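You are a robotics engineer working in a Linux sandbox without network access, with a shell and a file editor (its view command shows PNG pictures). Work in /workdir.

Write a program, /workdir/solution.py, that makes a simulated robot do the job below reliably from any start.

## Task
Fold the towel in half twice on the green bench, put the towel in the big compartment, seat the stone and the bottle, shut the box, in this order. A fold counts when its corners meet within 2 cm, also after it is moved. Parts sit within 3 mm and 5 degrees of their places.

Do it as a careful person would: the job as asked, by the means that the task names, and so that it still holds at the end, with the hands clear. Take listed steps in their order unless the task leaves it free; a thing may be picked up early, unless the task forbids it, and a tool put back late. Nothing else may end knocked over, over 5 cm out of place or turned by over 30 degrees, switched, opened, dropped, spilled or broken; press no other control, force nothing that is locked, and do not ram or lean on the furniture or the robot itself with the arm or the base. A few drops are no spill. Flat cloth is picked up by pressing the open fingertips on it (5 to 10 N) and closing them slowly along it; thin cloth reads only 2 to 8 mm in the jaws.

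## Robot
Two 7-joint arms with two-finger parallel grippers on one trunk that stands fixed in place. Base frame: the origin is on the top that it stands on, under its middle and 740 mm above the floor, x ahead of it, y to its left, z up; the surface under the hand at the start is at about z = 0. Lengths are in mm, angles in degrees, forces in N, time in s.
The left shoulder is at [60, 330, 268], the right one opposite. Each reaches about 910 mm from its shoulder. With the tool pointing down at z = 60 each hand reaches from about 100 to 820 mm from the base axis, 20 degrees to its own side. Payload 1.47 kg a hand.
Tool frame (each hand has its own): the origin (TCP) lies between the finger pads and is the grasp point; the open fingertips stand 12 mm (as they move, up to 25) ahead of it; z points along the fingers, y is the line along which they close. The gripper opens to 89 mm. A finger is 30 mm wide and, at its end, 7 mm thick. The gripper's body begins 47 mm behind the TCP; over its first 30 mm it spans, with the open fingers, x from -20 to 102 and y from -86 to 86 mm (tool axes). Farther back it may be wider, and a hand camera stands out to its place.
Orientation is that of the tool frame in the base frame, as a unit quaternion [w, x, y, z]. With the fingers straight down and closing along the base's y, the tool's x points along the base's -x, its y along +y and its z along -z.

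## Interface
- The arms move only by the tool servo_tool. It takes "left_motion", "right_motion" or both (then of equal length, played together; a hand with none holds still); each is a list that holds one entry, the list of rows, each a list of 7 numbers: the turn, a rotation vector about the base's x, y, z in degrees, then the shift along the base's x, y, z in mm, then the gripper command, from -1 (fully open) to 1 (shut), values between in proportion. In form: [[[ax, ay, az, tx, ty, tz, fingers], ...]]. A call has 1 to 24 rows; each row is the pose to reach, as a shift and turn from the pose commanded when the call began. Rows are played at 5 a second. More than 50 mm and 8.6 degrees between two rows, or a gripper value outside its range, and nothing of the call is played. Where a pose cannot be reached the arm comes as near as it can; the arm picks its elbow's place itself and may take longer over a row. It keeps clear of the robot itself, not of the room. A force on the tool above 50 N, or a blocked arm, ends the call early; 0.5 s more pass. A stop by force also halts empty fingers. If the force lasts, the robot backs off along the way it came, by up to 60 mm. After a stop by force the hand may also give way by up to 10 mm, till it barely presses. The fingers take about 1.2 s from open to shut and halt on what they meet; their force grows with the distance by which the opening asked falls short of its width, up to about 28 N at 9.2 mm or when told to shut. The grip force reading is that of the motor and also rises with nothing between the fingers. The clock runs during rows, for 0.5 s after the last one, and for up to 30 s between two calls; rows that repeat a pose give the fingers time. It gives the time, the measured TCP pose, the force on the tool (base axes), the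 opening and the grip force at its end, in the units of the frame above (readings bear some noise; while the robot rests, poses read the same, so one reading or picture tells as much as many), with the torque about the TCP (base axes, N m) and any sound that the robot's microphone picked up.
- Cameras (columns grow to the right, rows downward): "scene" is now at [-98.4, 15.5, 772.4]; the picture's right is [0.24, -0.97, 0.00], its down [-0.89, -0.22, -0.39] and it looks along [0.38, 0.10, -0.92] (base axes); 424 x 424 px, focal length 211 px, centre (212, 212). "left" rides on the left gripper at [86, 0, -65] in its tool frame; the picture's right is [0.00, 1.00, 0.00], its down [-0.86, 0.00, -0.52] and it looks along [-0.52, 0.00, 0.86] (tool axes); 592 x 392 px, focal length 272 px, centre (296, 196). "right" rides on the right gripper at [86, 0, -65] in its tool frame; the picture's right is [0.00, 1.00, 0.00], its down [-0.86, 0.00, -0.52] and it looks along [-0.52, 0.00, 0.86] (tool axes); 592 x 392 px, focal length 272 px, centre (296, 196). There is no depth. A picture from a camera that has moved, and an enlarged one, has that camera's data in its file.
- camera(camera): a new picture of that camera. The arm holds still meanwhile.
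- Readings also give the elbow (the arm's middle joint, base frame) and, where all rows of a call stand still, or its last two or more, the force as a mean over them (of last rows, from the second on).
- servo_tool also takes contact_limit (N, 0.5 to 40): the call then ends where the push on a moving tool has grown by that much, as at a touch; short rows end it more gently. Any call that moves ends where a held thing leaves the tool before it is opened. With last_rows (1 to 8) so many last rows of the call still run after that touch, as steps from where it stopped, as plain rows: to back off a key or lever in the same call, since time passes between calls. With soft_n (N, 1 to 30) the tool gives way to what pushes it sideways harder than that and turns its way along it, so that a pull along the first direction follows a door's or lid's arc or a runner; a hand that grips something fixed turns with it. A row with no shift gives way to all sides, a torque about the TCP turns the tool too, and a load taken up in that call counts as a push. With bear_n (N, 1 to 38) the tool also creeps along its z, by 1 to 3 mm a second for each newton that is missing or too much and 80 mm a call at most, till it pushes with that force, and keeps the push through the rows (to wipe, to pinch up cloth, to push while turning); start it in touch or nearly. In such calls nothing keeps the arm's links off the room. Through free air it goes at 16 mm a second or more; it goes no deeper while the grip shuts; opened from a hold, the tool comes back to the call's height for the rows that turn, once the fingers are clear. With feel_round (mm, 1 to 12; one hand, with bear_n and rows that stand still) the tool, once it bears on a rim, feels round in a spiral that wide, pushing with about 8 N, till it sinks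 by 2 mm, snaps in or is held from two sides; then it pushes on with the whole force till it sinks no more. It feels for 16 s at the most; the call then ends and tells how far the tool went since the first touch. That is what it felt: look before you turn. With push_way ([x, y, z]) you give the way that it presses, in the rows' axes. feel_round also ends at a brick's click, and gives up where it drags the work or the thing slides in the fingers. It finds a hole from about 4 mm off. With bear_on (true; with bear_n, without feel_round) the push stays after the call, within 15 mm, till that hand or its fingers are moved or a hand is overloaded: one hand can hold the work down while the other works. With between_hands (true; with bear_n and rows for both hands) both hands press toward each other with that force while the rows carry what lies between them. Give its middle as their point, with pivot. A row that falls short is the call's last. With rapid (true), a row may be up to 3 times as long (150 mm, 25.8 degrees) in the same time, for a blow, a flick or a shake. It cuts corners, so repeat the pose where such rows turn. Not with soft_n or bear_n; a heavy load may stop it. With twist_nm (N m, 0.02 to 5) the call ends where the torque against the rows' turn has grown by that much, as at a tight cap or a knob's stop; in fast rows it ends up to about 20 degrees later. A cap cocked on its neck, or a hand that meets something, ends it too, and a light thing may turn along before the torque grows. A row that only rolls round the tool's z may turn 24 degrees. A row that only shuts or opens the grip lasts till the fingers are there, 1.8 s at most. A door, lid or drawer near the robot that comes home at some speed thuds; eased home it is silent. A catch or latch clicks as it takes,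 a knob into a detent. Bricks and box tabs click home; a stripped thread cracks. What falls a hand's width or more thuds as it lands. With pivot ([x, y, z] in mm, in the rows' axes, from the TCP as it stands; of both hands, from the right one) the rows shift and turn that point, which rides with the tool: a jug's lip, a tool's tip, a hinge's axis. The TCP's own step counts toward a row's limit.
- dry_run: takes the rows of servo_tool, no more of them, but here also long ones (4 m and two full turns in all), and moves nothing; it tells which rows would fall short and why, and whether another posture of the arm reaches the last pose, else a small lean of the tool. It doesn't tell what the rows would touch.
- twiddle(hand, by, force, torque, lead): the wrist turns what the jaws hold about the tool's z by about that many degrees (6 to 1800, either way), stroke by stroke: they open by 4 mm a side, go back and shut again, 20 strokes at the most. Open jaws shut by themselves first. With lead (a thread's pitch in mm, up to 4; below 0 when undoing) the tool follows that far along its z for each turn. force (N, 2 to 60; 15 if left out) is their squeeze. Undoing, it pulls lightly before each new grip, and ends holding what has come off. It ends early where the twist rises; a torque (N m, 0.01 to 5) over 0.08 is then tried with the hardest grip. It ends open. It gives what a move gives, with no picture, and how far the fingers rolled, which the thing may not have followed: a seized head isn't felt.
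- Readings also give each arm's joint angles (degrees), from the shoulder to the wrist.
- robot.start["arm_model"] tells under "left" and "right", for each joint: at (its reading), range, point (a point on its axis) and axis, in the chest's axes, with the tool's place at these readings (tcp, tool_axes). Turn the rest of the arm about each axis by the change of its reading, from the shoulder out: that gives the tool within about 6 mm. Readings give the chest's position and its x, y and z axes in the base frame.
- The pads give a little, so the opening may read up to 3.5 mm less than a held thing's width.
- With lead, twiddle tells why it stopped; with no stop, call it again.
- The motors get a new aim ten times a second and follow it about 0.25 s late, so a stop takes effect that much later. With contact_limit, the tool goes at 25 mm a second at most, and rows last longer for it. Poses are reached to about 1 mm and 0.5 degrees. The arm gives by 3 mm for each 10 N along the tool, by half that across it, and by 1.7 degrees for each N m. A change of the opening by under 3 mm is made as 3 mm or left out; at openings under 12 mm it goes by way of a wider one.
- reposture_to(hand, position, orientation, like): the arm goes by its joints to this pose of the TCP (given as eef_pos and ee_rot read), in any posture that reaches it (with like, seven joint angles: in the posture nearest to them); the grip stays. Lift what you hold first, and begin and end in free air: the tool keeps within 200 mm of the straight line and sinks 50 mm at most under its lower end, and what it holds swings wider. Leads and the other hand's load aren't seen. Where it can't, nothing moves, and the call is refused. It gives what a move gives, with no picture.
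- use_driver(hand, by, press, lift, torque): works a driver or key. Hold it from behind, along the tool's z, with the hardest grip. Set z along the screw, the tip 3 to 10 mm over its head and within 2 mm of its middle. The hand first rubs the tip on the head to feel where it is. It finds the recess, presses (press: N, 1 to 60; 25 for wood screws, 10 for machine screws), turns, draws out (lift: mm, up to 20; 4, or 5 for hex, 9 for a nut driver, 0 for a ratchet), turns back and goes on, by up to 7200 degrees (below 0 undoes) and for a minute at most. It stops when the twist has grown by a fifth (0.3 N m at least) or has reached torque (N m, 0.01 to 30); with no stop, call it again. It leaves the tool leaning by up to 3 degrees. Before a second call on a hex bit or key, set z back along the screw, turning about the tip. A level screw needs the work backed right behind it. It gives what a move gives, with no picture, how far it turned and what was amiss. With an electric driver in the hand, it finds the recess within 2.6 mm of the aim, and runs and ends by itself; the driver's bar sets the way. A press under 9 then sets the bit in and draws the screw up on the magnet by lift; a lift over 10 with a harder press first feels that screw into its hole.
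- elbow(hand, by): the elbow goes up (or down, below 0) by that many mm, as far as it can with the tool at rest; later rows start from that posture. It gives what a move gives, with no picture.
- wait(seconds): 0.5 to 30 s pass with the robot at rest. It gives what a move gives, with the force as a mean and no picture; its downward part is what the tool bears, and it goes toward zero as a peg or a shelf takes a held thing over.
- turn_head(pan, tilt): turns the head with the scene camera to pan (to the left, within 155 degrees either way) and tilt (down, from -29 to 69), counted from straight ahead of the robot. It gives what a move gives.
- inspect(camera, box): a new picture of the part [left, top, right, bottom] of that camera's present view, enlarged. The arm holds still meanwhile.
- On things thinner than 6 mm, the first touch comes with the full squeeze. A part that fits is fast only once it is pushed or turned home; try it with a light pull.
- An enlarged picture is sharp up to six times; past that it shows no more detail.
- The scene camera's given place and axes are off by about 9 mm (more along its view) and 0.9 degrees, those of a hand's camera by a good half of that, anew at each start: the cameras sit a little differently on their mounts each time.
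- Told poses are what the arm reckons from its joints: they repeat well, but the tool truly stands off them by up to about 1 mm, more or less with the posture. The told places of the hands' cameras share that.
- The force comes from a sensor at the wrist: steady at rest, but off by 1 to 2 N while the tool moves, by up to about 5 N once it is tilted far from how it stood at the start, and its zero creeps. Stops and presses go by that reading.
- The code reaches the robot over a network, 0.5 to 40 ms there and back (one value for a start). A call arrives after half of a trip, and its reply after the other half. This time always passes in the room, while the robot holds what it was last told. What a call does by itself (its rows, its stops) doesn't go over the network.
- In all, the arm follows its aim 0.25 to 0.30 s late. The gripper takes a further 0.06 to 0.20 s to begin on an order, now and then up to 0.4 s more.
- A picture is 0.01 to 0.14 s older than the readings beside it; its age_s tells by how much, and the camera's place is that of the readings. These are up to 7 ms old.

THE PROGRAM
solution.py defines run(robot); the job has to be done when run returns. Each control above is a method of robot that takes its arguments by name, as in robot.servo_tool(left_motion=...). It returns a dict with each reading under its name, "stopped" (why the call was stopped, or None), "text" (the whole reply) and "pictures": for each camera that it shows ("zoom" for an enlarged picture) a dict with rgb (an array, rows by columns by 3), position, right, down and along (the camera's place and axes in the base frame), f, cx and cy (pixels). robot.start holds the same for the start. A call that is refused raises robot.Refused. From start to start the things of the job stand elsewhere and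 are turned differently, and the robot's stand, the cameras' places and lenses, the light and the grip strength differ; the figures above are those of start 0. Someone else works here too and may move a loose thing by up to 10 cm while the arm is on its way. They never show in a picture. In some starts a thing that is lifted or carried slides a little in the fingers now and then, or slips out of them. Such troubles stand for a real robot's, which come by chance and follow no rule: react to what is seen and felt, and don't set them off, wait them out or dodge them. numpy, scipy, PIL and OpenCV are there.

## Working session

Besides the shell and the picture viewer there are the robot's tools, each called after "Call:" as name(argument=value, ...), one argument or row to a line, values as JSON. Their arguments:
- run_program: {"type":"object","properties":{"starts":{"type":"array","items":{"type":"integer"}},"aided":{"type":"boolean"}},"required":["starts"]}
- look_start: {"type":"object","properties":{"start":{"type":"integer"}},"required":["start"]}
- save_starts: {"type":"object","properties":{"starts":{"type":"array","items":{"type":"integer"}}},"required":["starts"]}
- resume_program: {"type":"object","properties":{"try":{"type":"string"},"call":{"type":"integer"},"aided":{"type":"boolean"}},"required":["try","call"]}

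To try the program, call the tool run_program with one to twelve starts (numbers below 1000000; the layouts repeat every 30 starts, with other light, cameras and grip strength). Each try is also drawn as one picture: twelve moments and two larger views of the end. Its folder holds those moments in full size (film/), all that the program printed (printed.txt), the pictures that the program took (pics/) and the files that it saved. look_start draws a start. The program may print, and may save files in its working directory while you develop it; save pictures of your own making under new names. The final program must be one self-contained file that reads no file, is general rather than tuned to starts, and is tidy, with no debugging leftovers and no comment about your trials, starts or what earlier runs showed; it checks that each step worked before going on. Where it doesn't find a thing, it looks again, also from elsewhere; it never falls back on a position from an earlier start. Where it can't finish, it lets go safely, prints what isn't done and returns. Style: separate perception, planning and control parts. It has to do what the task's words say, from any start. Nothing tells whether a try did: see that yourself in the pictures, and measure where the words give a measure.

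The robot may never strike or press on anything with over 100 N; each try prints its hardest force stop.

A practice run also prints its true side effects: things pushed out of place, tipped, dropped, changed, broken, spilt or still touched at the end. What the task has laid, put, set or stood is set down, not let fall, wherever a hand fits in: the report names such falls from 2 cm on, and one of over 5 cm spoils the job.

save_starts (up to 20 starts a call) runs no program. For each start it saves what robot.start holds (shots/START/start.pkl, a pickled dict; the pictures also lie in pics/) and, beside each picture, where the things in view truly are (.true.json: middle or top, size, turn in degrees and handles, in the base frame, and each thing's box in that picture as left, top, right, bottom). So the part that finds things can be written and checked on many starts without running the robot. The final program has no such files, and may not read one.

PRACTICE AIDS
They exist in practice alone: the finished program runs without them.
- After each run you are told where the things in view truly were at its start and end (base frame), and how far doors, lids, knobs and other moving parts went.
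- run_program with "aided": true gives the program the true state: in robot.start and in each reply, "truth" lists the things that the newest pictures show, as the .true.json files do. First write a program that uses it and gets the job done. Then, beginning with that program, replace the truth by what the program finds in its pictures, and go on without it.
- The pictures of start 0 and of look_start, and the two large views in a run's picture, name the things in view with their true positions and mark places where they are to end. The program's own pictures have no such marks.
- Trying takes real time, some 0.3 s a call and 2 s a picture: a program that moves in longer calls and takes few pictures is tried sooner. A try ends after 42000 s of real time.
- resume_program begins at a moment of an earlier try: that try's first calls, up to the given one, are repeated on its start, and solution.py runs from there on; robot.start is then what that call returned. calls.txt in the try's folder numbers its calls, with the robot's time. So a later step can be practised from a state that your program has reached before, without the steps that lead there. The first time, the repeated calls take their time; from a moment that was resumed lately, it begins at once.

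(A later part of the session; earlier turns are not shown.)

View /workdir/dev/m.png

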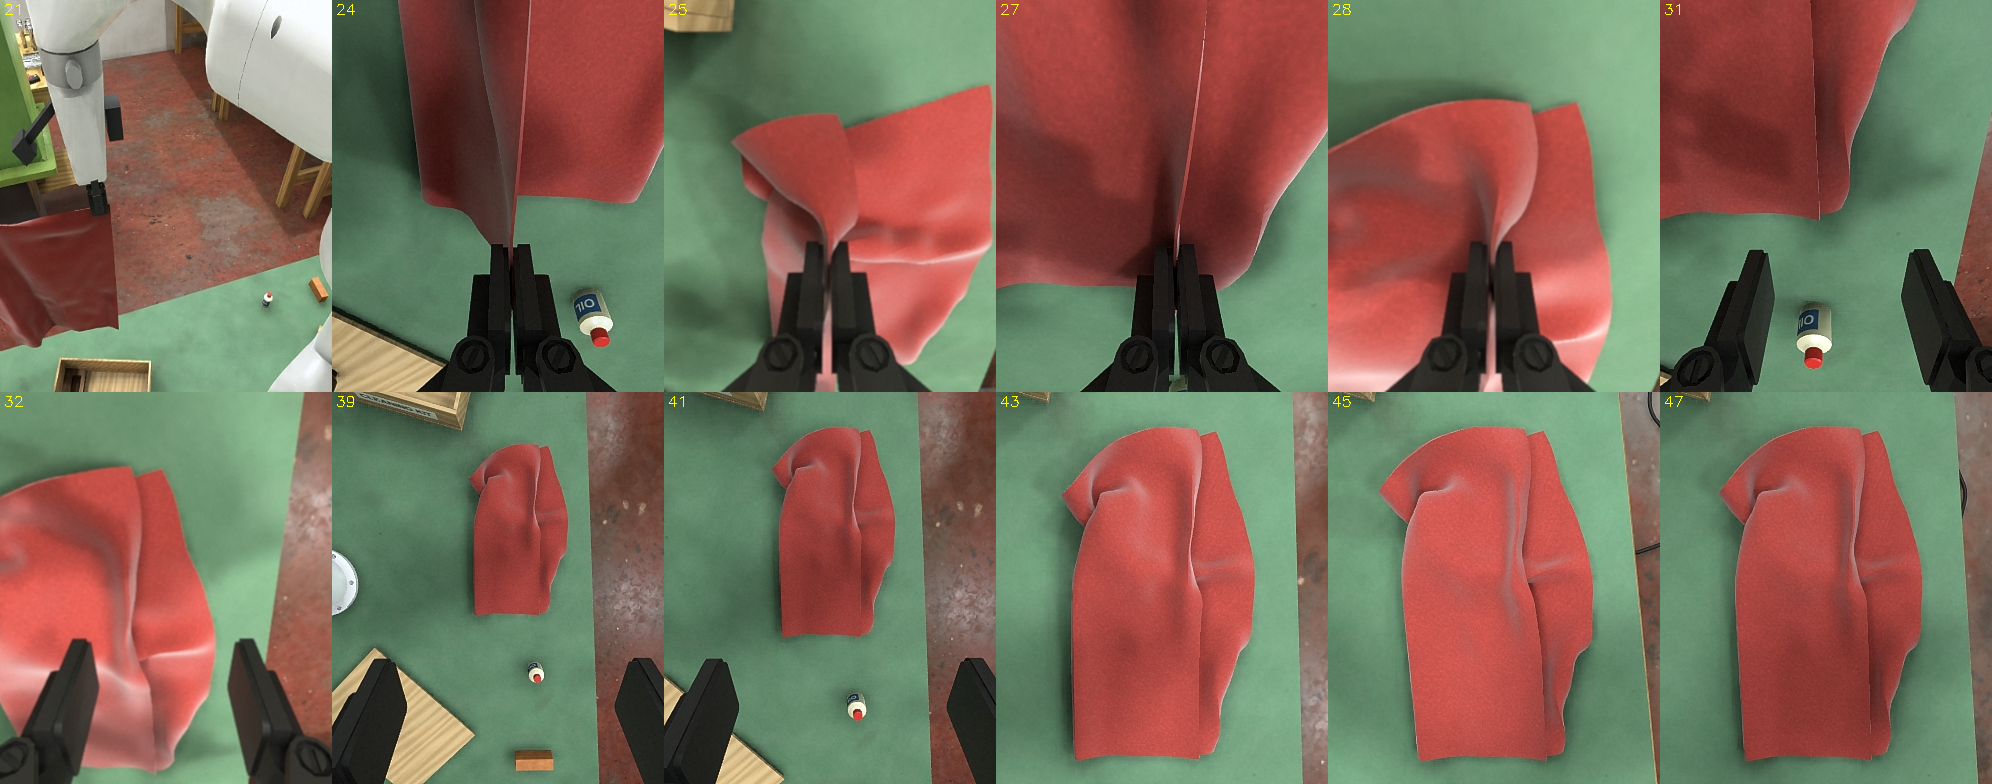

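```bash
cd /workdir/dev; sed -n 100,108p ../runs/120_start3/calls.txt; cat > e35.py <<'E'
def scene_at(place, p, r=170, tag=''):
    v = place.eyes.last.get('scene') or place.eyes.look('scene'); c = v.project(np.asarray(p, float)); h = r / v.pixel_size(np.asarray(p, float))
    c = np.clip(c, h, 424 - h); snap(place, 'scene', [int(c[0] - h), int(c[1] - h), int(c[0] + h), int(c[1] + h)], tag)
def run(robot):
    try:
        place, _ = restore(robot, '115_start3/s080.pkl'); arms = place.arms; arms.opening = dict(left=0., right=0.)
        f = Folder(place, Packer(place)); arms.robot.turn_head(pan=0., tilt=35.)
        up, lo = 'right', 'left'; a, b = arms.aim[up], arms.aim[lo]; U, Lo = [], []; TILT = 45.
        mid0 = (a.outward([0, 0, 20]) + b.outward([0, 0, 20])) / 2; mid1 = np.array([400., -100., 440.])
        for t in np.linspace(0, 1, 21)[1:]:
            e = turn(0, -90 * t) @ [0, 1., 0]; m = mid0 + t * (mid1 - mid0); A, B = turn(0, -TILT * t) @ a.axes, turn(0, -90 * t) @ b.axes
            U.append(Pose(m - 101 * e - 20 * A[:, 2], A)); Lo.append(Pose(m + 101 * e - 20 * B[:, 2], B))
        arms.play({up: U, lo: Lo}, lenient=True); arms.wait(2.); scene_at(place, mid1 - 60 * UP, 240); snap(place, lo); print(arms.joints(up), arms.joints(lo), _S['calls'])
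        P = lambda: arms.pose(lo).inward(KK()[3])
        arms.grip({lo: 36.}, rows=8); arms.wait(1.); scene_at(place, mid1 - 100 * UP); snap(place, lo); print('open', P())
        arms.move({lo: arms.aim[lo].shifted(-50 * UP + 10 * arms.aim[lo].axes[:, 2])}, step=6., settle=3); scene_at(place, mid1 - 100 * UP); snap(place, lo); print('down', P(), _S['calls'])
        arms.grip({lo: 0.}, rows=6); arms.grip({lo: 0.}, rows=2); scene_at(place, mid1 - 100 * UP); snap(place, lo); print('shut', P(), arms.width(lo), _S['calls'])
    except Exception: print(traceback.format_exc()[-400:])
E
cd ..; python3 dev/build.py dev/tail.py dev/res.py dev/e31.py dev/e33.py dev/e34.py dev/e35.py
```

```text
100 187.9 s camera
101 192.7 s servo_tool
102 192.7 s camera
103 195.3 s servo_tool
104 196.0 s servo_tool
105 196.0 s inspect
106 203.1 s servo_tool
107 207.7 s servo_tool
108 207.7 s camera
```

Call:
resume_program(
  try="120_start3",
  call=105,
  aided=true,
)

```text
start 3: the program ran to its end; ended at 205 s after 7 calls; force stops 0; side effects: shop towel is still touched; picture: runs/121_start3/film.png
truly, at the start (base frame, mm): towel middle [317.0, -187.0, 16.0], its own corners [[339.0, -185.0, 1.0], [356.0, -121.0, 7.0], [337.0, -122.0, 7.0], [261.0, -284.0, 1.0]], 29% lying open; green bench top [196.0, -212.0, 0.0], turned 95.0 degrees; big compartment top [252.0, 51.0, 6.0], turned -15.0 degrees; cleaning kit box middle [260.0, 81.0, 31.0], turned -15.0 degrees; oilstone middle [355.0, -324.0, 13.0], turned -89.0 degrees; dropper bottle middle [453.0, -502.0, 23.0], turned -139.0 degrees; kit box lid middle [170.0, -620.0, 20.0], turned -135.0 degrees
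truly, at the end (base frame, mm): towel middle [394.0, -59.0, 293.0], its own corners [[339.0, -44.0, 92.0], [356.0, -99.0, 212.0], [398.0, -86.0, 513.0], [422.0, 16.0, 282.0]], 11% lying open; green bench top [196.0, -212.0, 0.0], turned 95.0 degrees; big compartment top [252.0, 51.0, 6.0], turned -15.0 degrees; cleaning kit box middle [260.0, 81.0, 31.0], turned -15.0 degrees; oilstone middle [453.0, -695.0, 13.0], turned -179.0 degrees; dropper bottle middle [453.0, -502.0, 23.0], turned -139.0 degrees; kit box lid middle [170.0, -620.0, 20.0], turned -135.0 degrees
k (most recent call last):
  File "solution.py", line 2794, in run
    arms.play({up: U, lo: Lo}, lenient=True); arms.wait(2.); scene_at(place, mid1 - 60 * UP, 240); snap(place, lo); print(arms.joints(up), arms.joints(lo), _S['calls'])
    ~~~~~~~~~^^^^^^^^^^^^^^^^^^^^^^^^^^^^^^^
  File "solution.py", line 1797, in play
    raise Trouble(stopped or "out of reach")
<run_path>.Trouble: out of reach
```

View /workdir/runs/121_start3/strip.png

```text
The path /workdir/runs/121_start3/strip.png does not exist. Please provide a valid path.
```

```bash
cd /workdir/dev; cat ../runs/121_start3/log.txt | cut -c1-250; cat > x2.py <<'E'
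from off import *
room,th=room_of('115_start3/s080.pkl')
J={'left':np.array([-34.7,-17.6,10.1,98.6,2.8,98.8,-114.8]),'right':np.array([28.2,4.7,17.9,75.6,-1.7,99.7,-44.3])}
up,lo='right','left'; a,b=arm_chain(up,J[up])[2],arm_chain(lo,J[lo])[2]
for TILT,LT,yaw,mid1 in itertools.product((0,30,60),(70,90),(0,40),([400,0,440],[480,-80,400])):
    mid0=(a.outward([0,0,20])+b.outward([0,0,20]))/2; U=[];Lo=[]
    for t in np.linspace(0,1,21)[1:]:
        Y=turn(2,yaw*t); e=Y@turn(0,-90*t)@[0,1.,0]; m=mid0+t*(mid1-mid0); A,B=Y@turn(0,-TILT*t)@a.axes,Y@turn(0,-LT*t)@b.axes
        U.append(Pose(m-101*e-20*A[:,2],A)); Lo.append(Pose(m+101*e-20*B[:,2],B))
    q={up:follow(up,J[up],U),lo:follow(lo,J[lo],Lo)}
    print(TILT,LT,yaw,mid1,[joint_slack(x).min().round() for x in q.values()],arms_gap(q).min().round(),q[up][-1].round(),q[lo][-1].round())
E
python3 x2.py
```

```text
[2 196s] TEXT right hand out of reach, approached as far as the arm can: row 10 (row 10: the arm is stretched; short by 7.0 mm and 2.0 degrees)
[3 200s] TEXT right hand out of reach, approached as far as the arm can: row 1 (row 1: the arm is stretched; short by 14.0 mm and 4.0 degrees)
[4 201s] TEXT right hand out of reach, approached as far as the arm can: row 1 (row 1: the arm is stretched; short by 19.0 mm and 6.0 degrees)
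[5 202s] TEXT right hand out of reach, approached as far as the arm can: row 1 (row 1: the arm is stretched; short by 24.0 mm and 8.0 degrees)
[6 202s] TEXT right hand out of reach, approached as far as the arm can: row 1 (row 1: the arm is stretched; short by 23.0 mm and 8.0 degrees)
[7 204s] TEXT right hand out of reach, approached as far as the arm can: row 1 (row 1: the arm is stretched; short by 22.0 mm and 8.0 degrees)
[7 205s] TROUBLE out of reach
0 70 0 [400, 0, 440] [np.float64(-90.0), np.float64(41.0)] -99.0 [nan nan nan nan nan nan nan] [-55. -24.  31. 140. -72.  52. -69.]
0 70 0 [480, -80, 400] [np.float64(34.0), np.float64(56.0)] 39.0 [ 25.  25.  13.  31.  -7. 124. -57.] [-49.   4.  24. 122. -88.  59. -61.]
0 70 40 [400, 0, 440] [np.float64(-90.0), np.float64(21.0)] -99.0 [nan nan nan nan nan nan nan] [ -97.  -40.   35.  160.  -48.  -32. -121.]
0 70 40 [480, -80, 400] [np.float64(-90.0), np.float64(17.0)] -99.0 [ 29.  34.   9.  14.  -7. 131. -98.] [ -60.   -6.   15.  126. -158.   11.  -19.]
0 90 0 [400, 0, 440] [np.float64(-90.0), np.float64(36.0)] -99.0 [nan nan nan nan nan nan nan] [-64. -19.  48. 145. -92.  68. -46.]
0 90 0 [480, -80, 400] [np.float64(34.0), np.float64(51.0)] 41.0 [ 25.  25.  13.  31.  -7. 124. -57.] [ -51.   12.   32.  126. -109.   81.  -43.]
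0 90 40 [400, 0, 440] [np.float64(-90.0), np.float64(13.0)] -99.0 [nan nan nan nan nan nan nan] [-134.  -66.   74.  166.  -14.  -71. -111.]
0 90 40 [480, -80, 400] [np.float64(-90.0), np.float64(7.0)] -99.0 [ 29.  34.   9.  14.  -7. 131. -98.] [ -61.   -5.   19.  141. -168.   46.   -7.]
30 70 0 [400, 0, 440] [np.float64(-90.0), np.float64(41.0)] -99.0 [nan nan nan nan nan nan nan] [-55. -24.  31. 140. -72.  52. -69.]
30 70 0 [480, -80, 400] [np.float64(-90.0), np.float64(56.0)] -99.0 [nan nan nan nan nan nan nan] [-49.   4.  24. 122. -88.  59. -61.]
30 70 40 [400, 0, 440] [np.float64(-90.0), np.float64(21.0)] -99.0 [nan nan nan nan nan nan nan] [ -97.  -40.   35.  160.  -48.  -32. -121.]
30 70 40 [480, -80, 400] [np.float64(30.0), np.float64(17.0)] 38.0 [ 35.  12.  18.  59. -36. 112. -91.] [ -60.   -6.   15.  126. -158.   11.  -19.]
30 90 0 [400, 0, 440] [np.float64(-90.0), np.float64(36.0)] -99.0 [nan nan nan nan nan nan nan] [-64. -19.  48. 145. -92.  68. -46.]
30 90 0 [480, -80, 400] [np.float64(-90.0), np.float64(51.0)] -99.0 [nan nan nan nan nan nan nan] [ -51.   12.   32.  126. -109.   81.  -43.]
30 90 40 [400, 0, 440] [np.float64(-90.0), np.float64(13.0)] -99.0 [nan nan nan nan nan nan nan] [-134.  -66.   74.  166.  -14.  -71. -111.]
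30 90 40 [480, -80, 400] [np.float64(30.0), np.float64(7.0)] 40.0 [ 35.  12.  18.  59. -36. 112. -91.] [ -61.   -5.   19.  141. -168.   46.   -7.]
60 70 0 [400, 0, 440] [np.float64(-90.0), np.float64(41.0)] -99.0 [nan nan nan nan nan nan nan] [-55. -24.  31. 140. -72.  52. -69.]
60 70 0 [480, -80, 400] [np.float64(-90.0), np.float64(56.0)] -99.0 [nan nan nan nan nan nan nan] [-49.   4.  24. 122. -88.  59. -61.]
60 70 40 [400, 0, 440] [np.float64(-90.0), np.float64(21.0)] -99.0 [ 112.   42.  -86.   57.  -18.  107. -105.] [ -97.  -40.   35.  160.  -48.  -32. -121.]
60 70 40 [480, -80, 400] [np.float64(28.0), np.float64(17.0)] 34.0 [ 47.   8.  15.  79. -61. 110. -81.] [ -60.   -6.   15.  126. -158.   11.  -19.]
60 90 0 [400, 0, 440] [np.float64(-90.0), np.float64(36.0)] -99.0 [nan nan nan nan nan nan nan] [-64. -19.  48. 145. -92.  68. -46.]
60 90 0 [480, -80, 400] [np.float64(-90.0), np.float64(51.0)] -99.0 [nan nan nan nan nan nan nan] [ -51.   12.   32.  126. -109.   81.  -43.]
60 90 40 [400, 0, 440] [np.float64(-90.0), np.float64(13.0)] -99.0 [ 112.   42.  -86.   57.  -18.  107. -105.] [-134.  -66.   74.  166.  -14.  -71. -111.]
60 90 40 [480, -80, 400] [np.float64(28.0), np.float64(7.0)] 38.0 [ 47.   8.  15.  79. -61. 110. -81.] [ -61.   -5.   19.  141. -168.   46.   -7.]
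```

```bash
cd /workdir/dev; sed -i 's/mid1 = np.array(\[400., -100., 440.\])/mid1 = np.array([470., -90., 390.])/; s/TILT = 45\./TILT = 0./' e35.py; cd ..; python3 dev/build.py dev/tail.py dev/res.py dev/e31.py dev/e33.py dev/e34.py dev/e35.py
```

```text
(no output)
```

Call:
resume_program(
  try="120_start3",
  call=105,
  aided=true,
)

```text
start 3: the program ran to its end; ended at 231 s after 17 calls; force stops 0; side effects: shop towel is still touched; picture: runs/122_start3/film.png
truly, at the start (base frame, mm): towel middle [317.0, -187.0, 16.0], its own corners [[339.0, -185.0, 1.0], [356.0, -121.0, 7.0], [337.0, -122.0, 7.0], [261.0, -284.0, 1.0]], 29% lying open; green bench top [196.0, -212.0, 0.0], turned 95.0 degrees; big compartment top [252.0, 51.0, 6.0], turned -15.0 degrees; cleaning kit box middle [260.0, 81.0, 31.0], turned -15.0 degrees; oilstone middle [355.0, -324.0, 13.0], turned -89.0 degrees; dropper bottle middle [453.0, -502.0, 23.0], turned -139.0 degrees; kit box lid middle [170.0, -620.0, 20.0], turned -135.0 degrees
truly, at the end (base frame, mm): towel middle [460.0, -90.0, 281.0], its own corners [[422.0, -110.0, 88.0], [443.0, -124.0, 194.0], [470.0, -108.0, 498.0], [470.0, -111.0, 230.0]], 11% lying open; green bench top [196.0, -212.0, 0.0], turned 95.0 degrees; big compartment top [252.0, 51.0, 6.0], turned -15.0 degrees; cleaning kit box middle [260.0, 81.0, 31.0], turned -15.0 degrees; dropper bottle middle [453.0, -502.0, 23.0], turned -139.0 degrees; kit box lid middle [170.0, -620.0, 20.0], turned -135.0 degrees
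[ 21.9  14.9  12.9  49.6  -4.2 116.  -57.6] [ -51.9   11.2   30.4  127.8 -110.7   79.1  -41.2] 6
open [59.5 17.8 23.6]
down [ 9.5 21.2 27.9] 13
shut [ 9.5  0.1 31. ] 2.4 17
```

View /workdir/runs/122_start3/strip.png

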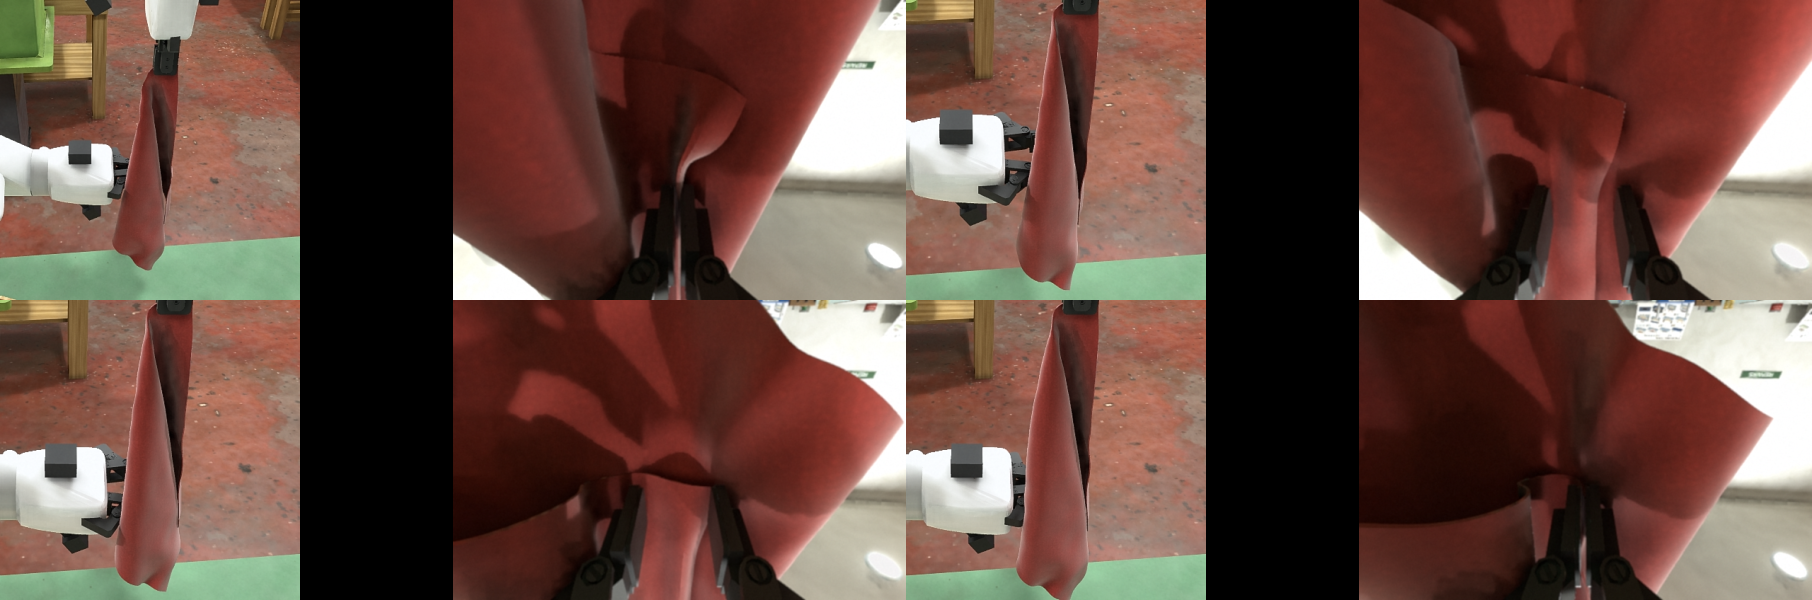

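```bash
cd /workdir/dev; cat > e36.py <<'E'
def run(robot):
    global HALVE
    try:
        place, _ = restore(robot, '115_start3/s080.pkl'); arms = place.arms; arms.opening = dict(left=0., right=0.)
        f = Folder(place, Packer(place))
        f.stance = (Jaw('right', -1), Jaw('left', -1)); f.state = np.array([[*placed(np.array([450., -100, 180]), 0, o), 380, 0] for o in (118, -118)])
        ends = {j.hand: j.pose(s) for j, s in zip(f.stance, f.state)}
        arms.play({h: straight(arms.aim[h], ends[h], count=20) + [ends[h]] for h in HANDS}, lenient=True)
        span = f._stretch(295.); print('span', span); scene_at(place, [450, -100, 250], 230); tw('hang', f.state[:, :3].mean(0)); print(_S['calls'], f.state)
        HALVE = Stroke('halve', (130., -138.), TOWEL_SIDE)
        course = f.planner.onward(HALVE, f.stance, [f.state], f.joints, f.span, f.loose); print(course.station)
        f._glide(course.carry[1:], 32., settle=2)
        rel0 = f._release
        def rel1(st):
            snap(place, 'right'); snap(place, 'left'); rel0(st); snap(place, 'right'); snap(place, 'left')
        f._release = rel1
        f.stroke, f.station = f._halve(course); f.middle = f.stroke.middle(f.station); f.let_go(); f._release = rel0
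        holds = find_folded(place, f); print(_S['calls'], len(holds)); snap(place, min(HANDS, key=lambda h: norm(arms.aim[h].point[:2] - f.middle)))
    except Exception: print(traceback.format_exc()[-400:])
E
cd ..; python3 dev/build.py dev/tail.py dev/res.py dev/e3[13456].py
```

```text
(no output)
```

Call:
resume_program(
  try="122_start3",
  call=122,
  aided=true,
)

```text
start 3: the program ran to its end; ended at 273 s after 31 calls; force stops 0; side effects: none; picture: runs/123_start3/film.png
truly, at the start (base frame, mm): towel middle [317.0, -187.0, 16.0], its own corners [[339.0, -185.0, 1.0], [356.0, -121.0, 7.0], [337.0, -122.0, 7.0], [261.0, -284.0, 1.0]], 29% lying open; green bench top [196.0, -212.0, 0.0], turned 95.0 degrees; big compartment top [252.0, 51.0, 6.0], turned -15.0 degrees; cleaning kit box middle [260.0, 81.0, 31.0], turned -15.0 degrees; oilstone middle [355.0, -324.0, 13.0], turned -89.0 degrees; dropper bottle middle [453.0, -502.0, 23.0], turned -139.0 degrees; kit box lid middle [170.0, -620.0, 20.0], turned -135.0 degrees
truly, at the end (base frame, mm): towel middle [413.0, -224.0, 3.0], its own corners [[499.0, -75.0, 1.0], [494.0, -375.0, 1.0], [465.0, -383.0, 6.0], [462.0, -79.0, 3.0]], 53% lying open; green bench top [196.0, -212.0, 0.0], turned 95.0 degrees; big compartment top [252.0, 51.0, 6.0], turned -15.0 degrees; cleaning kit box middle [260.0, 81.0, 31.0], turned -15.0 degrees; oilstone middle [453.0, -695.0, 13.0], turned -179.0 degrees; dropper bottle middle [453.0, -502.0, 23.0], turned -139.0 degrees; kit box lid middle [170.0, -620.0, 20.0], turned -135.0 degrees; blue plug middle [372.0, 768.0, 7.0], turned -175.0 degrees
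span 278.06534974670296
hang top 393 [[-9,-157,105],[16,132,87],[-1,157,392],[0,-148,375]] 291 425
5 [[ 450. -238.  180.  380.    0.]
 [ 450.   38.  180.  380.    0.]]
[ 484. -242.  180.]
resting top 98 [[-2,-165,1],[20,130,1],[110,153,97],[110,-152,80]] 138 351
aim top 98 [[3,-153,1],[17,142,1],[106,168,97],[114,-137,80]] 138 351
seen halve top 18 [[-10,-156,1],[-13,144,1],[15,153,6],[27,-151,3]] 37 310
31 2
 File "solution.py", line 2819, in <lambda>
    holds = find_folded(place, f); print(_S['calls'], len(holds)); snap(place, min(HANDS, key=lambda h: norm(arms.aim[h].point[:2] - f.middle)))
                                                                                                             ~~~~~~~~~~~~~~~~~~~~~~^~~~~~~~~~
TypeError: unsupported operand type(s) for -: 'float' and 'NoneType'
```

View /workdir/runs/123_start3/strip.png

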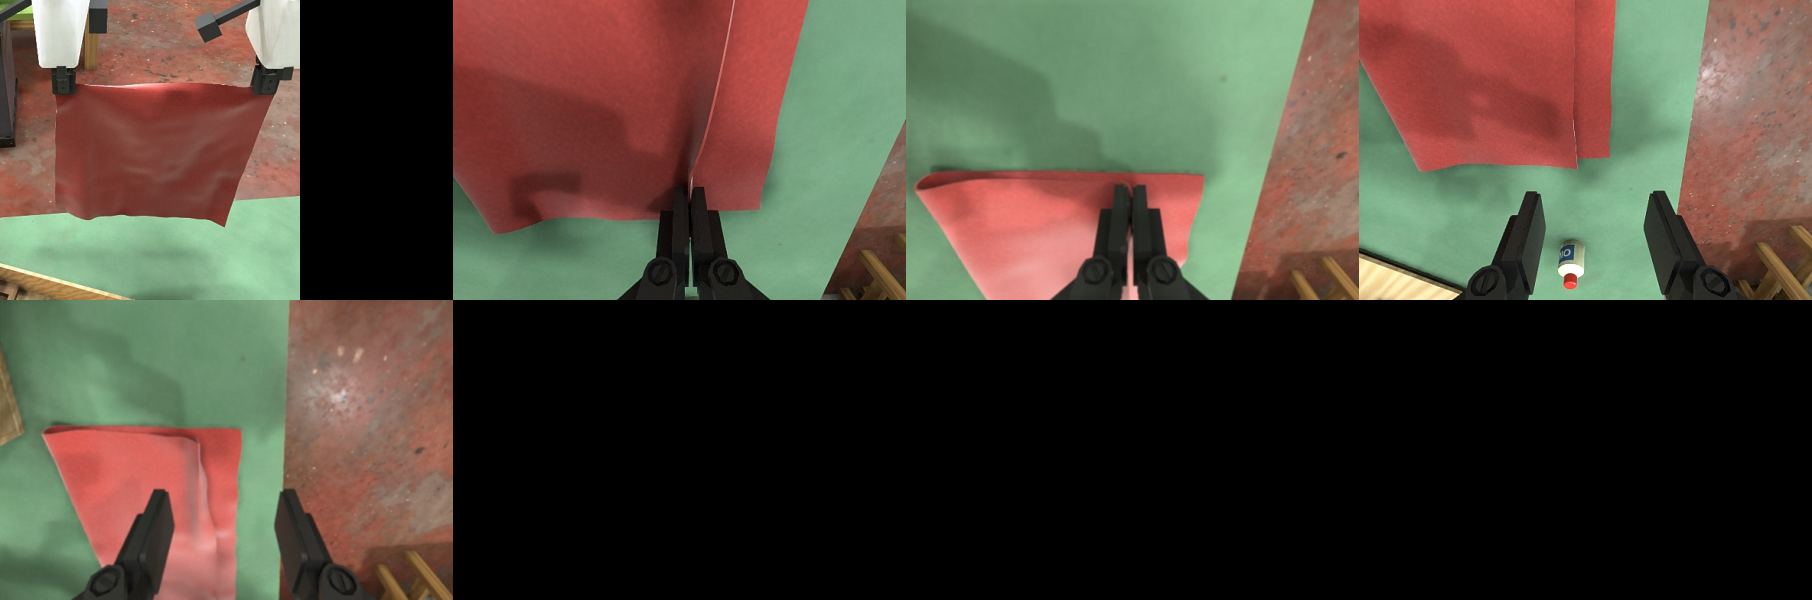

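```bash
cd /workdir/dev; sed -n 126,138p ../runs/123_start3/calls.txt | tr '\n' ';'; cat > e37.py <<'E'
def state_of(arms, stance):
    out = []
    for j in stance:
        p = arms.pose(j.hand); t = p.outward([0, 0, tip_length(3.)]); out.append([t[0], t[1], heading(p.axes[:, 0]) - 90 * j.side, t[2], 0.])
    return np.array(out)
def flip_and_stow(place, f, holds, corner):
    holds = [min(holds, key=lambda h: norm(h.station[:2] - KK()[corner, :2]))]
    f._feel = lambda frame: 0.
    look = place.eyes.look
    def look2(h): snap(place, h); return look(h)
    place.eyes.look = look2
    f.make(holds); place.eyes.look = look; holds = find_folded(place, f); print(_S['calls'], len(holds))
def run(robot):
    global HALVE
    try:
        place, _ = restore(robot, '115_start3/s080.pkl'); arms = place.arms; arms.opening = dict(left=0., right=0.)
        f = Folder(place, Packer(place)); f.stance = (Jaw('right', -1), Jaw('left', -1)); f.state = state_of(arms, f.stance); HALVE = Stroke('halve', (131., -141.), TOWEL_SIDE)
        for k in range(2):
            place.eyes.look('left'); K = KK(); st = np.r_[(K[0, :2] + K[1, :2]) / 2, heading(left_of(K[0, :2] - K[1, :2])) % 360]
            f._glide([np.array([[*placed(st, 16, 132), 7, 0], [*placed(st, 5, -142), 7, 0]])], 8., settle=1)
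        f._release(HALVE); f.stroke, f.station = HALVE, st; f.middle = f.stroke.middle(f.station); f.let_go()
        holds = find_folded(place, f); print(_S['calls'], len(holds)); flip_and_stow(place, f, holds, 2)
    except Exception: print(traceback.format_exc()[-400:])
E
cd ..; python3 dev/build.py dev/tail.py dev/res.py dev/e3[134567].py
```

```text
126 240.5 s camera;127 240.5 s inspect;128 246.4 s servo_tool;129 251.0 s servo_tool;130 251.0 s camera;131 251.2 s camera;132 254.2 s servo_tool;133 254.2 s camera;134 254.2 s camera;135 256.0 s servo_tool;136 257.6 s servo_tool;137 257.6 s camera;138 257.6 s camera;
```

Call:
resume_program(
  try="123_start3",
  call=133,
  aided=true,
)

```text
start 3: the program ran to its end; ended at 281 s after 25 calls; force stops 0; side effects: none; picture: runs/124_start3/film.png
truly, at the start (base frame, mm): towel middle [317.0, -187.0, 16.0], its own corners [[339.0, -185.0, 1.0], [356.0, -121.0, 7.0], [337.0, -122.0, 7.0], [261.0, -284.0, 1.0]], 29% lying open; green bench top [196.0, -212.0, 0.0], turned 95.0 degrees; big compartment top [252.0, 51.0, 6.0], turned -15.0 degrees; cleaning kit box middle [260.0, 81.0, 31.0], turned -15.0 degrees; oilstone middle [355.0, -324.0, 13.0], turned -89.0 degrees; dropper bottle middle [453.0, -502.0, 23.0], turned -139.0 degrees; kit box lid middle [170.0, -620.0, 20.0], turned -135.0 degrees
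truly, at the end (base frame, mm): towel middle [473.0, -212.0, 2.0], its own corners [[561.0, -72.0, -24.0], [538.0, -369.0, 1.0], [517.0, -374.0, 6.0], [540.0, -72.0, 2.0]], 52% lying open; green bench top [196.0, -212.0, 0.0], turned 95.0 degrees; big compartment top [252.0, 51.0, 6.0], turned -15.0 degrees; cleaning kit box middle [260.0, 81.0, 31.0], turned -15.0 degrees; oilstone middle [453.0, -695.0, 13.0], turned -179.0 degrees; dropper bottle middle [453.0, -502.0, 23.0], turned -139.0 degrees; kit box lid middle [170.0, -620.0, 20.0], turned -135.0 degrees; blue plug middle [372.0, 768.0, 7.0], turned -175.0 degrees
seen halve top 18 [[-26,-152,-24],[-20,146,1],[1,152,6],[-5,-151,2]] 33 307
25 255
ip_and_stow
    holds = [min(holds, key=lambda h: norm(h.station[:2] - KK()[corner, :2]))]
             ~~~^^^^^^^^^^^^^^^^^^^^^^^^^^^^^^^^^^^^^^^^^^^^^^^^^^^^^^^^^^^^^
  File "solution.py", line 2829, in <lambda>
    holds = [min(holds, key=lambda h: norm(h.station[:2] - KK()[corner, :2]))]
                                           ~~~~~~~~~^^^^
TypeError: 'NoneType' object is not subscriptable
```

View /workdir/runs/124_start3/strip.png

```text
The path /workdir/runs/124_start3/strip.png does not exist. Please provide a valid path.
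```

```bash
cd /workdir/dev; cat > e38.py <<'E'
def run(robot):
    global HALVE
    try:
        place, _ = restore(robot, '115_start3/s080.pkl'); arms = place.arms; arms.opening = dict(left=0., right=0.)
        f = Folder(place, Packer(place)); f.stance = (Jaw('right', -1), Jaw('left', -1)); f.state = state_of(arms, f.stance); f.state[:, 2] %= 360; HALVE = Stroke('halve', (131., -141.), TOWEL_SIDE)
        st = np.array([484., -242, 180])
        def S(a, h, d=0.): return np.array([[*placed(st, a, 132), h, 0], [*placed(st, a - d, -142), h, 0]])
        def aim():
            place.eyes.look('left'); K = KK(); tw('..', st); return np.r_[(K[0, :2] + K[1, :2]) / 2, heading(left_of(K[0, :2] - K[1, :2])) % 360]
        f._glide([S(250, 115)], 24., settle=1); st = aim()
        f._glide([S(150, 140), S(95, 127, 3)], 20., settle=1); st = aim()
        f._glide([S(52, 97, 6), S(24, 52, 10)], 16., settle=1); st = aim()
        f._glide([S(15, 8, 10)], 10., settle=1); aim()
        f._release(HALVE); f.stroke, f.station = HALVE, st; f.middle = f.stroke.middle(f.station); f.let_go()
        holds = find_folded(place, f); print(_S['calls'], len(holds)); flip_and_stow(place, f, holds, 2)
    except Exception: print(traceback.format_exc()[-400:])
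E
cd ..; python3 dev/build.py dev/tail.py dev/res.py dev/e3[1345678].py
```

```text
(no output)
```

Call:
resume_program(
  try="123_start3",
  call=128,
  aided=true,
)

```text
start 3: the program ran to its end; ended at 250 s after 1 calls; force stops 0; side effects: shop towel is still touched; picture: runs/125_start3/film.png
truly, at the start (base frame, mm): towel middle [317.0, -187.0, 16.0], its own corners [[339.0, -185.0, 1.0], [356.0, -121.0, 7.0], [337.0, -122.0, 7.0], [261.0, -284.0, 1.0]], 29% lying open; green bench top [196.0, -212.0, 0.0], turned 95.0 degrees; big compartment top [252.0, 51.0, 6.0], turned -15.0 degrees; cleaning kit box middle [260.0, 81.0, 31.0], turned -15.0 degrees; oilstone middle [355.0, -324.0, 13.0], turned -89.0 degrees; dropper bottle middle [453.0, -502.0, 23.0], turned -139.0 degrees; kit box lid middle [170.0, -620.0, 20.0], turned -135.0 degrees
truly, at the end (base frame, mm): towel middle [357.0, -232.0, 52.0], its own corners [[475.0, -77.0, 1.0], [480.0, -377.0, 1.0], [312.0, -391.0, 165.0], [299.0, -90.0, 150.0]], 60% lying open; green bench top [196.0, -212.0, 0.0], turned 95.0 degrees; big compartment top [252.0, 51.0, 6.0], turned -15.0 degrees; cleaning kit box middle [260.0, 81.0, 31.0], turned -15.0 degrees; oilstone middle [453.0, -695.0, 13.0], turned -179.0 degrees; dropper bottle middle [453.0, -502.0, 23.0], turned -139.0 degrees; kit box lid middle [170.0, -620.0, 20.0], turned -135.0 degrees
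^^^^^^^^^^^^^^^^^^^^^^^^^^^^^^^
  File "solution.py", line 2328, in _play
    touched = self.arms.play(paths, dict.fromkeys(paths, openings), lenient=True, **options)
  File "solution.py", line 1797, in play
    raise Trouble(stopped or "out of reach")
<run_path>.Trouble: stopped in row 13 (right hand): the arm was blocked (forearm on something outside); the commanded pose is now the measured one
```

View /workdir/runs/125_start3/strip.png

```text
The path /workdir/runs/125_start3/strip.png does not exist. Please provide a valid path.
```

```bash
cd /workdir/dev; sed -i 's/\[\*placed(st, a, 132), h, 0\]/[*placed(st, a, 132), h, np.interp(a, (60, 215), (0, 30))]/; s/S(250, 115)/S(225, 115)/' e38.py; cd ..; python3 dev/build.py dev/tail.py dev/res.py dev/e3[1345678].py
```

```text
(no output)
```

Call:
resume_program(
  try="123_start3",
  call=128,
  aided=true,
)

```text
start 3: the program ran to its end; ended at 325 s after 72 calls; force stops 0; side effects: none; picture: runs/126_start3/film.png
truly, at the start (base frame, mm): towel middle [317.0, -187.0, 16.0], its own corners [[339.0, -185.0, 1.0], [356.0, -121.0, 7.0], [337.0, -122.0, 7.0], [261.0, -284.0, 1.0]], 29% lying open; green bench top [196.0, -212.0, 0.0], turned 95.0 degrees; big compartment top [252.0, 51.0, 6.0], turned -15.0 degrees; cleaning kit box middle [260.0, 81.0, 31.0], turned -15.0 degrees; oilstone middle [355.0, -324.0, 13.0], turned -89.0 degrees; dropper bottle middle [453.0, -502.0, 23.0], turned -139.0 degrees; kit box lid middle [170.0, -620.0, 20.0], turned -135.0 degrees
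truly, at the end (base frame, mm): towel middle [420.0, -145.0, 6.0], its own corners [[476.0, -78.0, 1.0], [458.0, -76.0, 17.0], [508.0, -69.0, 11.0], [480.0, -75.0, 1.0]], 27% lying open; green bench top [196.0, -212.0, 0.0], turned 95.0 degrees; big compartment top [252.0, 51.0, 6.0], turned -15.0 degrees; cleaning kit box middle [260.0, 81.0, 31.0], turned -15.0 degrees; oilstone middle [453.0, -695.0, 13.0], turned -179.0 degrees; dropper bottle middle [453.0, -502.0, 23.0], turned -139.0 degrees; kit box lid middle [170.0, -620.0, 20.0], turned -135.0 degrees; blue plug middle [372.0, 768.0, 7.0], turned -175.0 degrees
.. top 128 [[15,-170,1],[-1,130,1],[219,151,125],[225,-152,110]] 253 400
.. top 139 [[-7,-152,1],[7,149,1],[93,151,139],[92,-153,121]] 163 348
.. top 64 [[0,-151,1],[0,152,1],[23,150,64],[13,-153,46]] 67 308
.. top 27 [[2,-151,1],[-2,138,1],[14,150,19],[4,-152,3]] 27 303
seen halve top 21 [[2,-151,1],[-3,144,1],[-39,142,3],[-3,-153,1]] 36 297
25 2
peeled 0.00 top 131 [[281,-54,1],[128,-34,113],[123,-86,129],[283,-58,1]] 54 206
landed 3 top 45 [[-5,21,1],[-44,40,22],[-24,-11,37],[-3,16,1]] 48 57
released top 32 [[-5,21,1],[-14,38,22],[2,-11,14],[-3,16,1]] 29 52
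wiped top 31 [[-14,28,1],[-10,45,17],[-7,-5,11],[-11,23,1]] 24 51
felt [0. 0. 0.] top 31 [[-14,28,1],[-10,45,17],[-7,-5,11],[-11,23,1]] 24 51
seen flip top 31 [[-14,28,1],[-10,45,17],[-7,-5,11],[-11,23,1]] 24 51
72 1
```

View /workdir/runs/126_start3/strip.png

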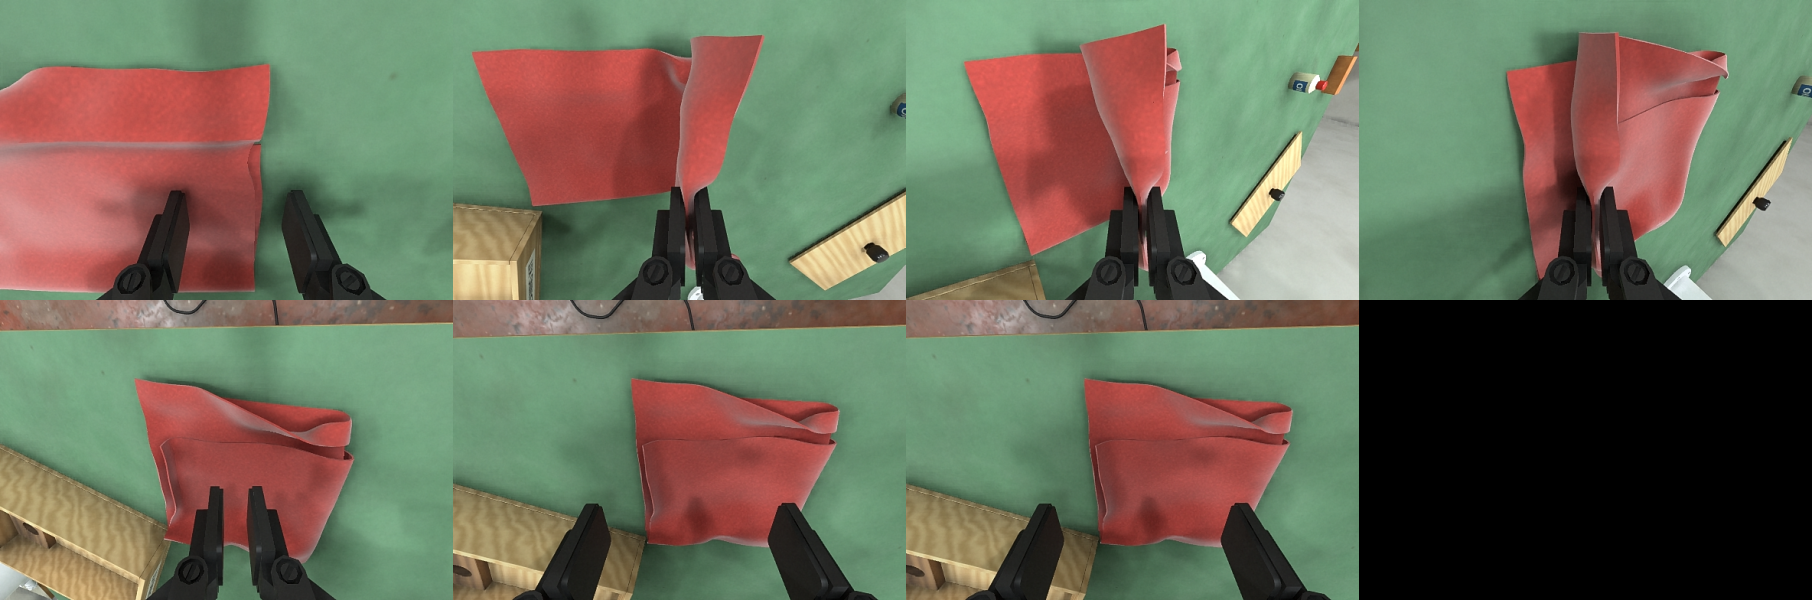

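```bash
cd /workdir/dev; python3 - <<'E'
s=open('e38.py').read()
s=s.replace("place.eyes.look('left'); K","snap(place, 'right'); K")
s=s.replace("f._release(HALVE);","f._play([f.state] * 4, [5, 10, 16, 16]); aim(); f._glide([S(8, 25, 10)], 5., settle=1); aim(); f._play([S(4, 30, 10)] * 4, [25, 35, 45, 45]); f._glide([S(0, 80, 10)], 15.); aim();")
open('e38.py','w').write(s)
E
cd ..; python3 dev/build.py dev/tail.py dev/res.py dev/e3[1345678].py
```

```text
(no output)
```

Call:
resume_program(
  try="123_start3",
  call=128,
  aided=true,
)

```text
start 3: the program ran to its end; ended at 330 s after 78 calls; force stops 0; side effects: none; picture: runs/127_start3/film.png
truly, at the start (base frame, mm): towel middle [317.0, -187.0, 16.0], its own corners [[339.0, -185.0, 1.0], [356.0, -121.0, 7.0], [337.0, -122.0, 7.0], [261.0, -284.0, 1.0]], 29% lying open; green bench top [196.0, -212.0, 0.0], turned 95.0 degrees; big compartment top [252.0, 51.0, 6.0], turned -15.0 degrees; cleaning kit box middle [260.0, 81.0, 31.0], turned -15.0 degrees; oilstone middle [355.0, -324.0, 13.0], turned -89.0 degrees; dropper bottle middle [453.0, -502.0, 23.0], turned -139.0 degrees; kit box lid middle [170.0, -620.0, 20.0], turned -135.0 degrees
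truly, at the end (base frame, mm): towel middle [418.0, -145.0, 5.0], its own corners [[478.0, -79.0, 1.0], [455.0, -73.0, 19.0], [496.0, -61.0, 2.0], [509.0, -77.0, 1.0]], 28% lying open; green bench top [196.0, -212.0, 0.0], turned 95.0 degrees; big compartment top [252.0, 51.0, 6.0], turned -15.0 degrees; cleaning kit box middle [260.0, 81.0, 31.0], turned -15.0 degrees; oilstone middle [453.0, -695.0, 13.0], turned -179.0 degrees; dropper bottle middle [453.0, -502.0, 23.0], turned -139.0 degrees; kit box lid middle [170.0, -620.0, 20.0], turned -135.0 degrees; blue plug middle [372.0, 768.0, 7.0], turned -175.0 degrees
.. top 128 [[15,-170,1],[-1,130,1],[219,151,125],[225,-152,110]] 253 400
.. top 140 [[-7,-152,1],[7,149,1],[94,150,139],[91,-153,122]] 163 347
.. top 64 [[0,-151,1],[0,152,1],[24,150,64],[13,-153,47]] 67 308
.. top 27 [[1,-151,1],[2,142,1],[15,150,19],[5,-152,3]] 24 303
.. top 27 [[1,-151,1],[2,143,1],[13,149,24],[2,-152,3]] 26 302
.. top 42 [[1,-151,1],[2,148,1],[9,137,42],[-16,-152,1]] 43 300
.. top 20 [[1,-151,1],[2,148,1],[-36,144,1],[-17,-152,1]] 38 300
seen halve top 20 [[1,-151,1],[2,148,1],[-36,144,1],[-17,-152,1]] 38 300
30 2
peeled 0.00 top 130 [[278,-61,1],[131,-34,112],[145,-83,126],[278,-82,1]] 53 191
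landed 2 top 55 [[-7,18,1],[-40,41,20],[5,6,24],[-9,-11,1]] 29 64
released top 29 [[-7,18,1],[-10,44,29],[11,3,1],[-9,-11,1]] 24 61
wiped top 24 [[-19,30,1],[-11,52,19],[-3,11,2],[-20,-1,1]] 25 57
felt [0. 0. 0.] top 24 [[-19,30,1],[-11,52,19],[-3,11,2],[-20,-1,1]] 25 57
seen flip top 24 [[-19,30,1],[-11,52,19],[-3,11,2],[-20,-1,1]] 25 57
78 170
```

View /workdir/runs/127_start3/strip.png

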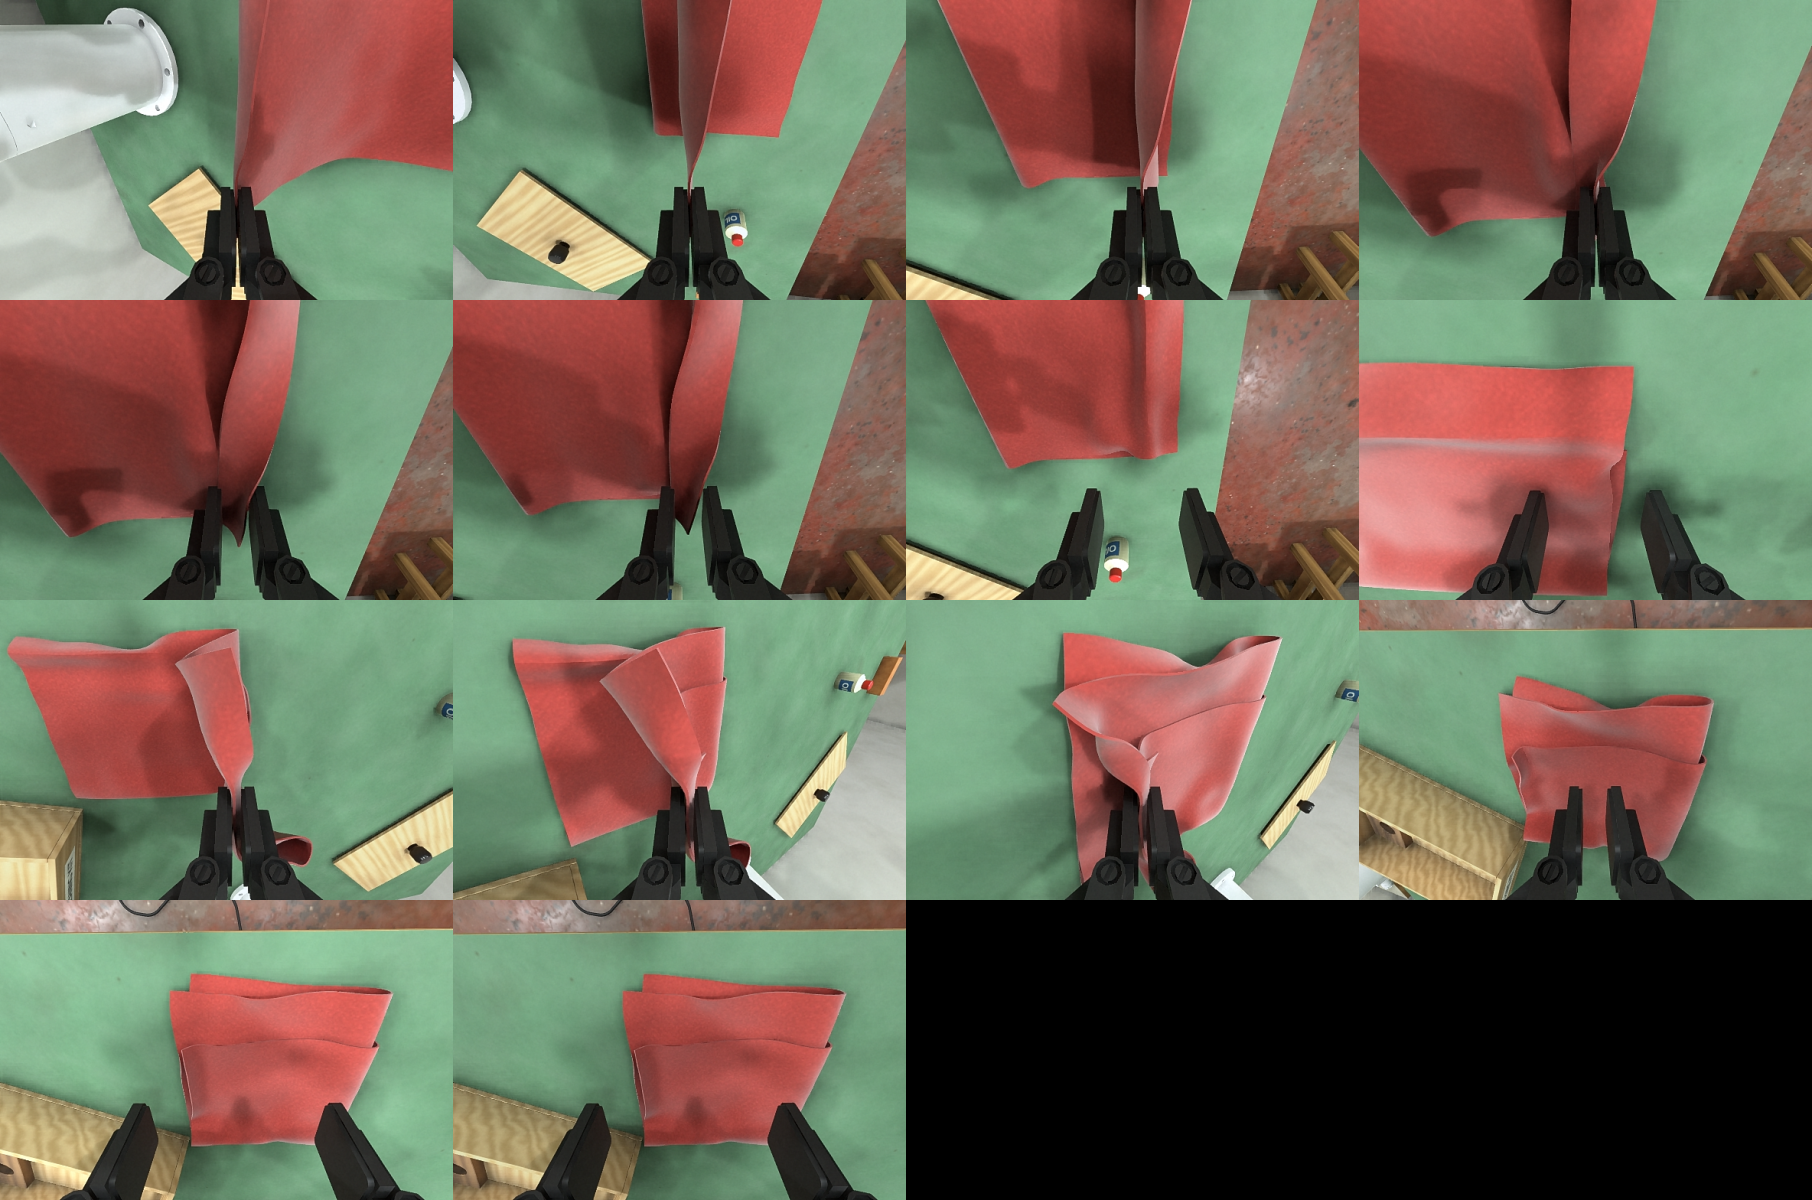

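```bash
cd /workdir/dev; python3 - <<'E'
s=open('e38.py').read()
s=s.replace("S(150, 140), S(95, 127, 3)","S(160, 120), S(100, 98, 3)").replace("S(52, 97, 6), S(24, 52, 10)","S(45, 45, 10)")
s=s.replace("snap(place, 'right'); K","place.eyes.look('right'); K")
open('e38.py','w').write(s)
E
cd ..; python3 dev/build.py dev/tail.py dev/res.py dev/e3[1345678].py
```

```text
(no output)
```

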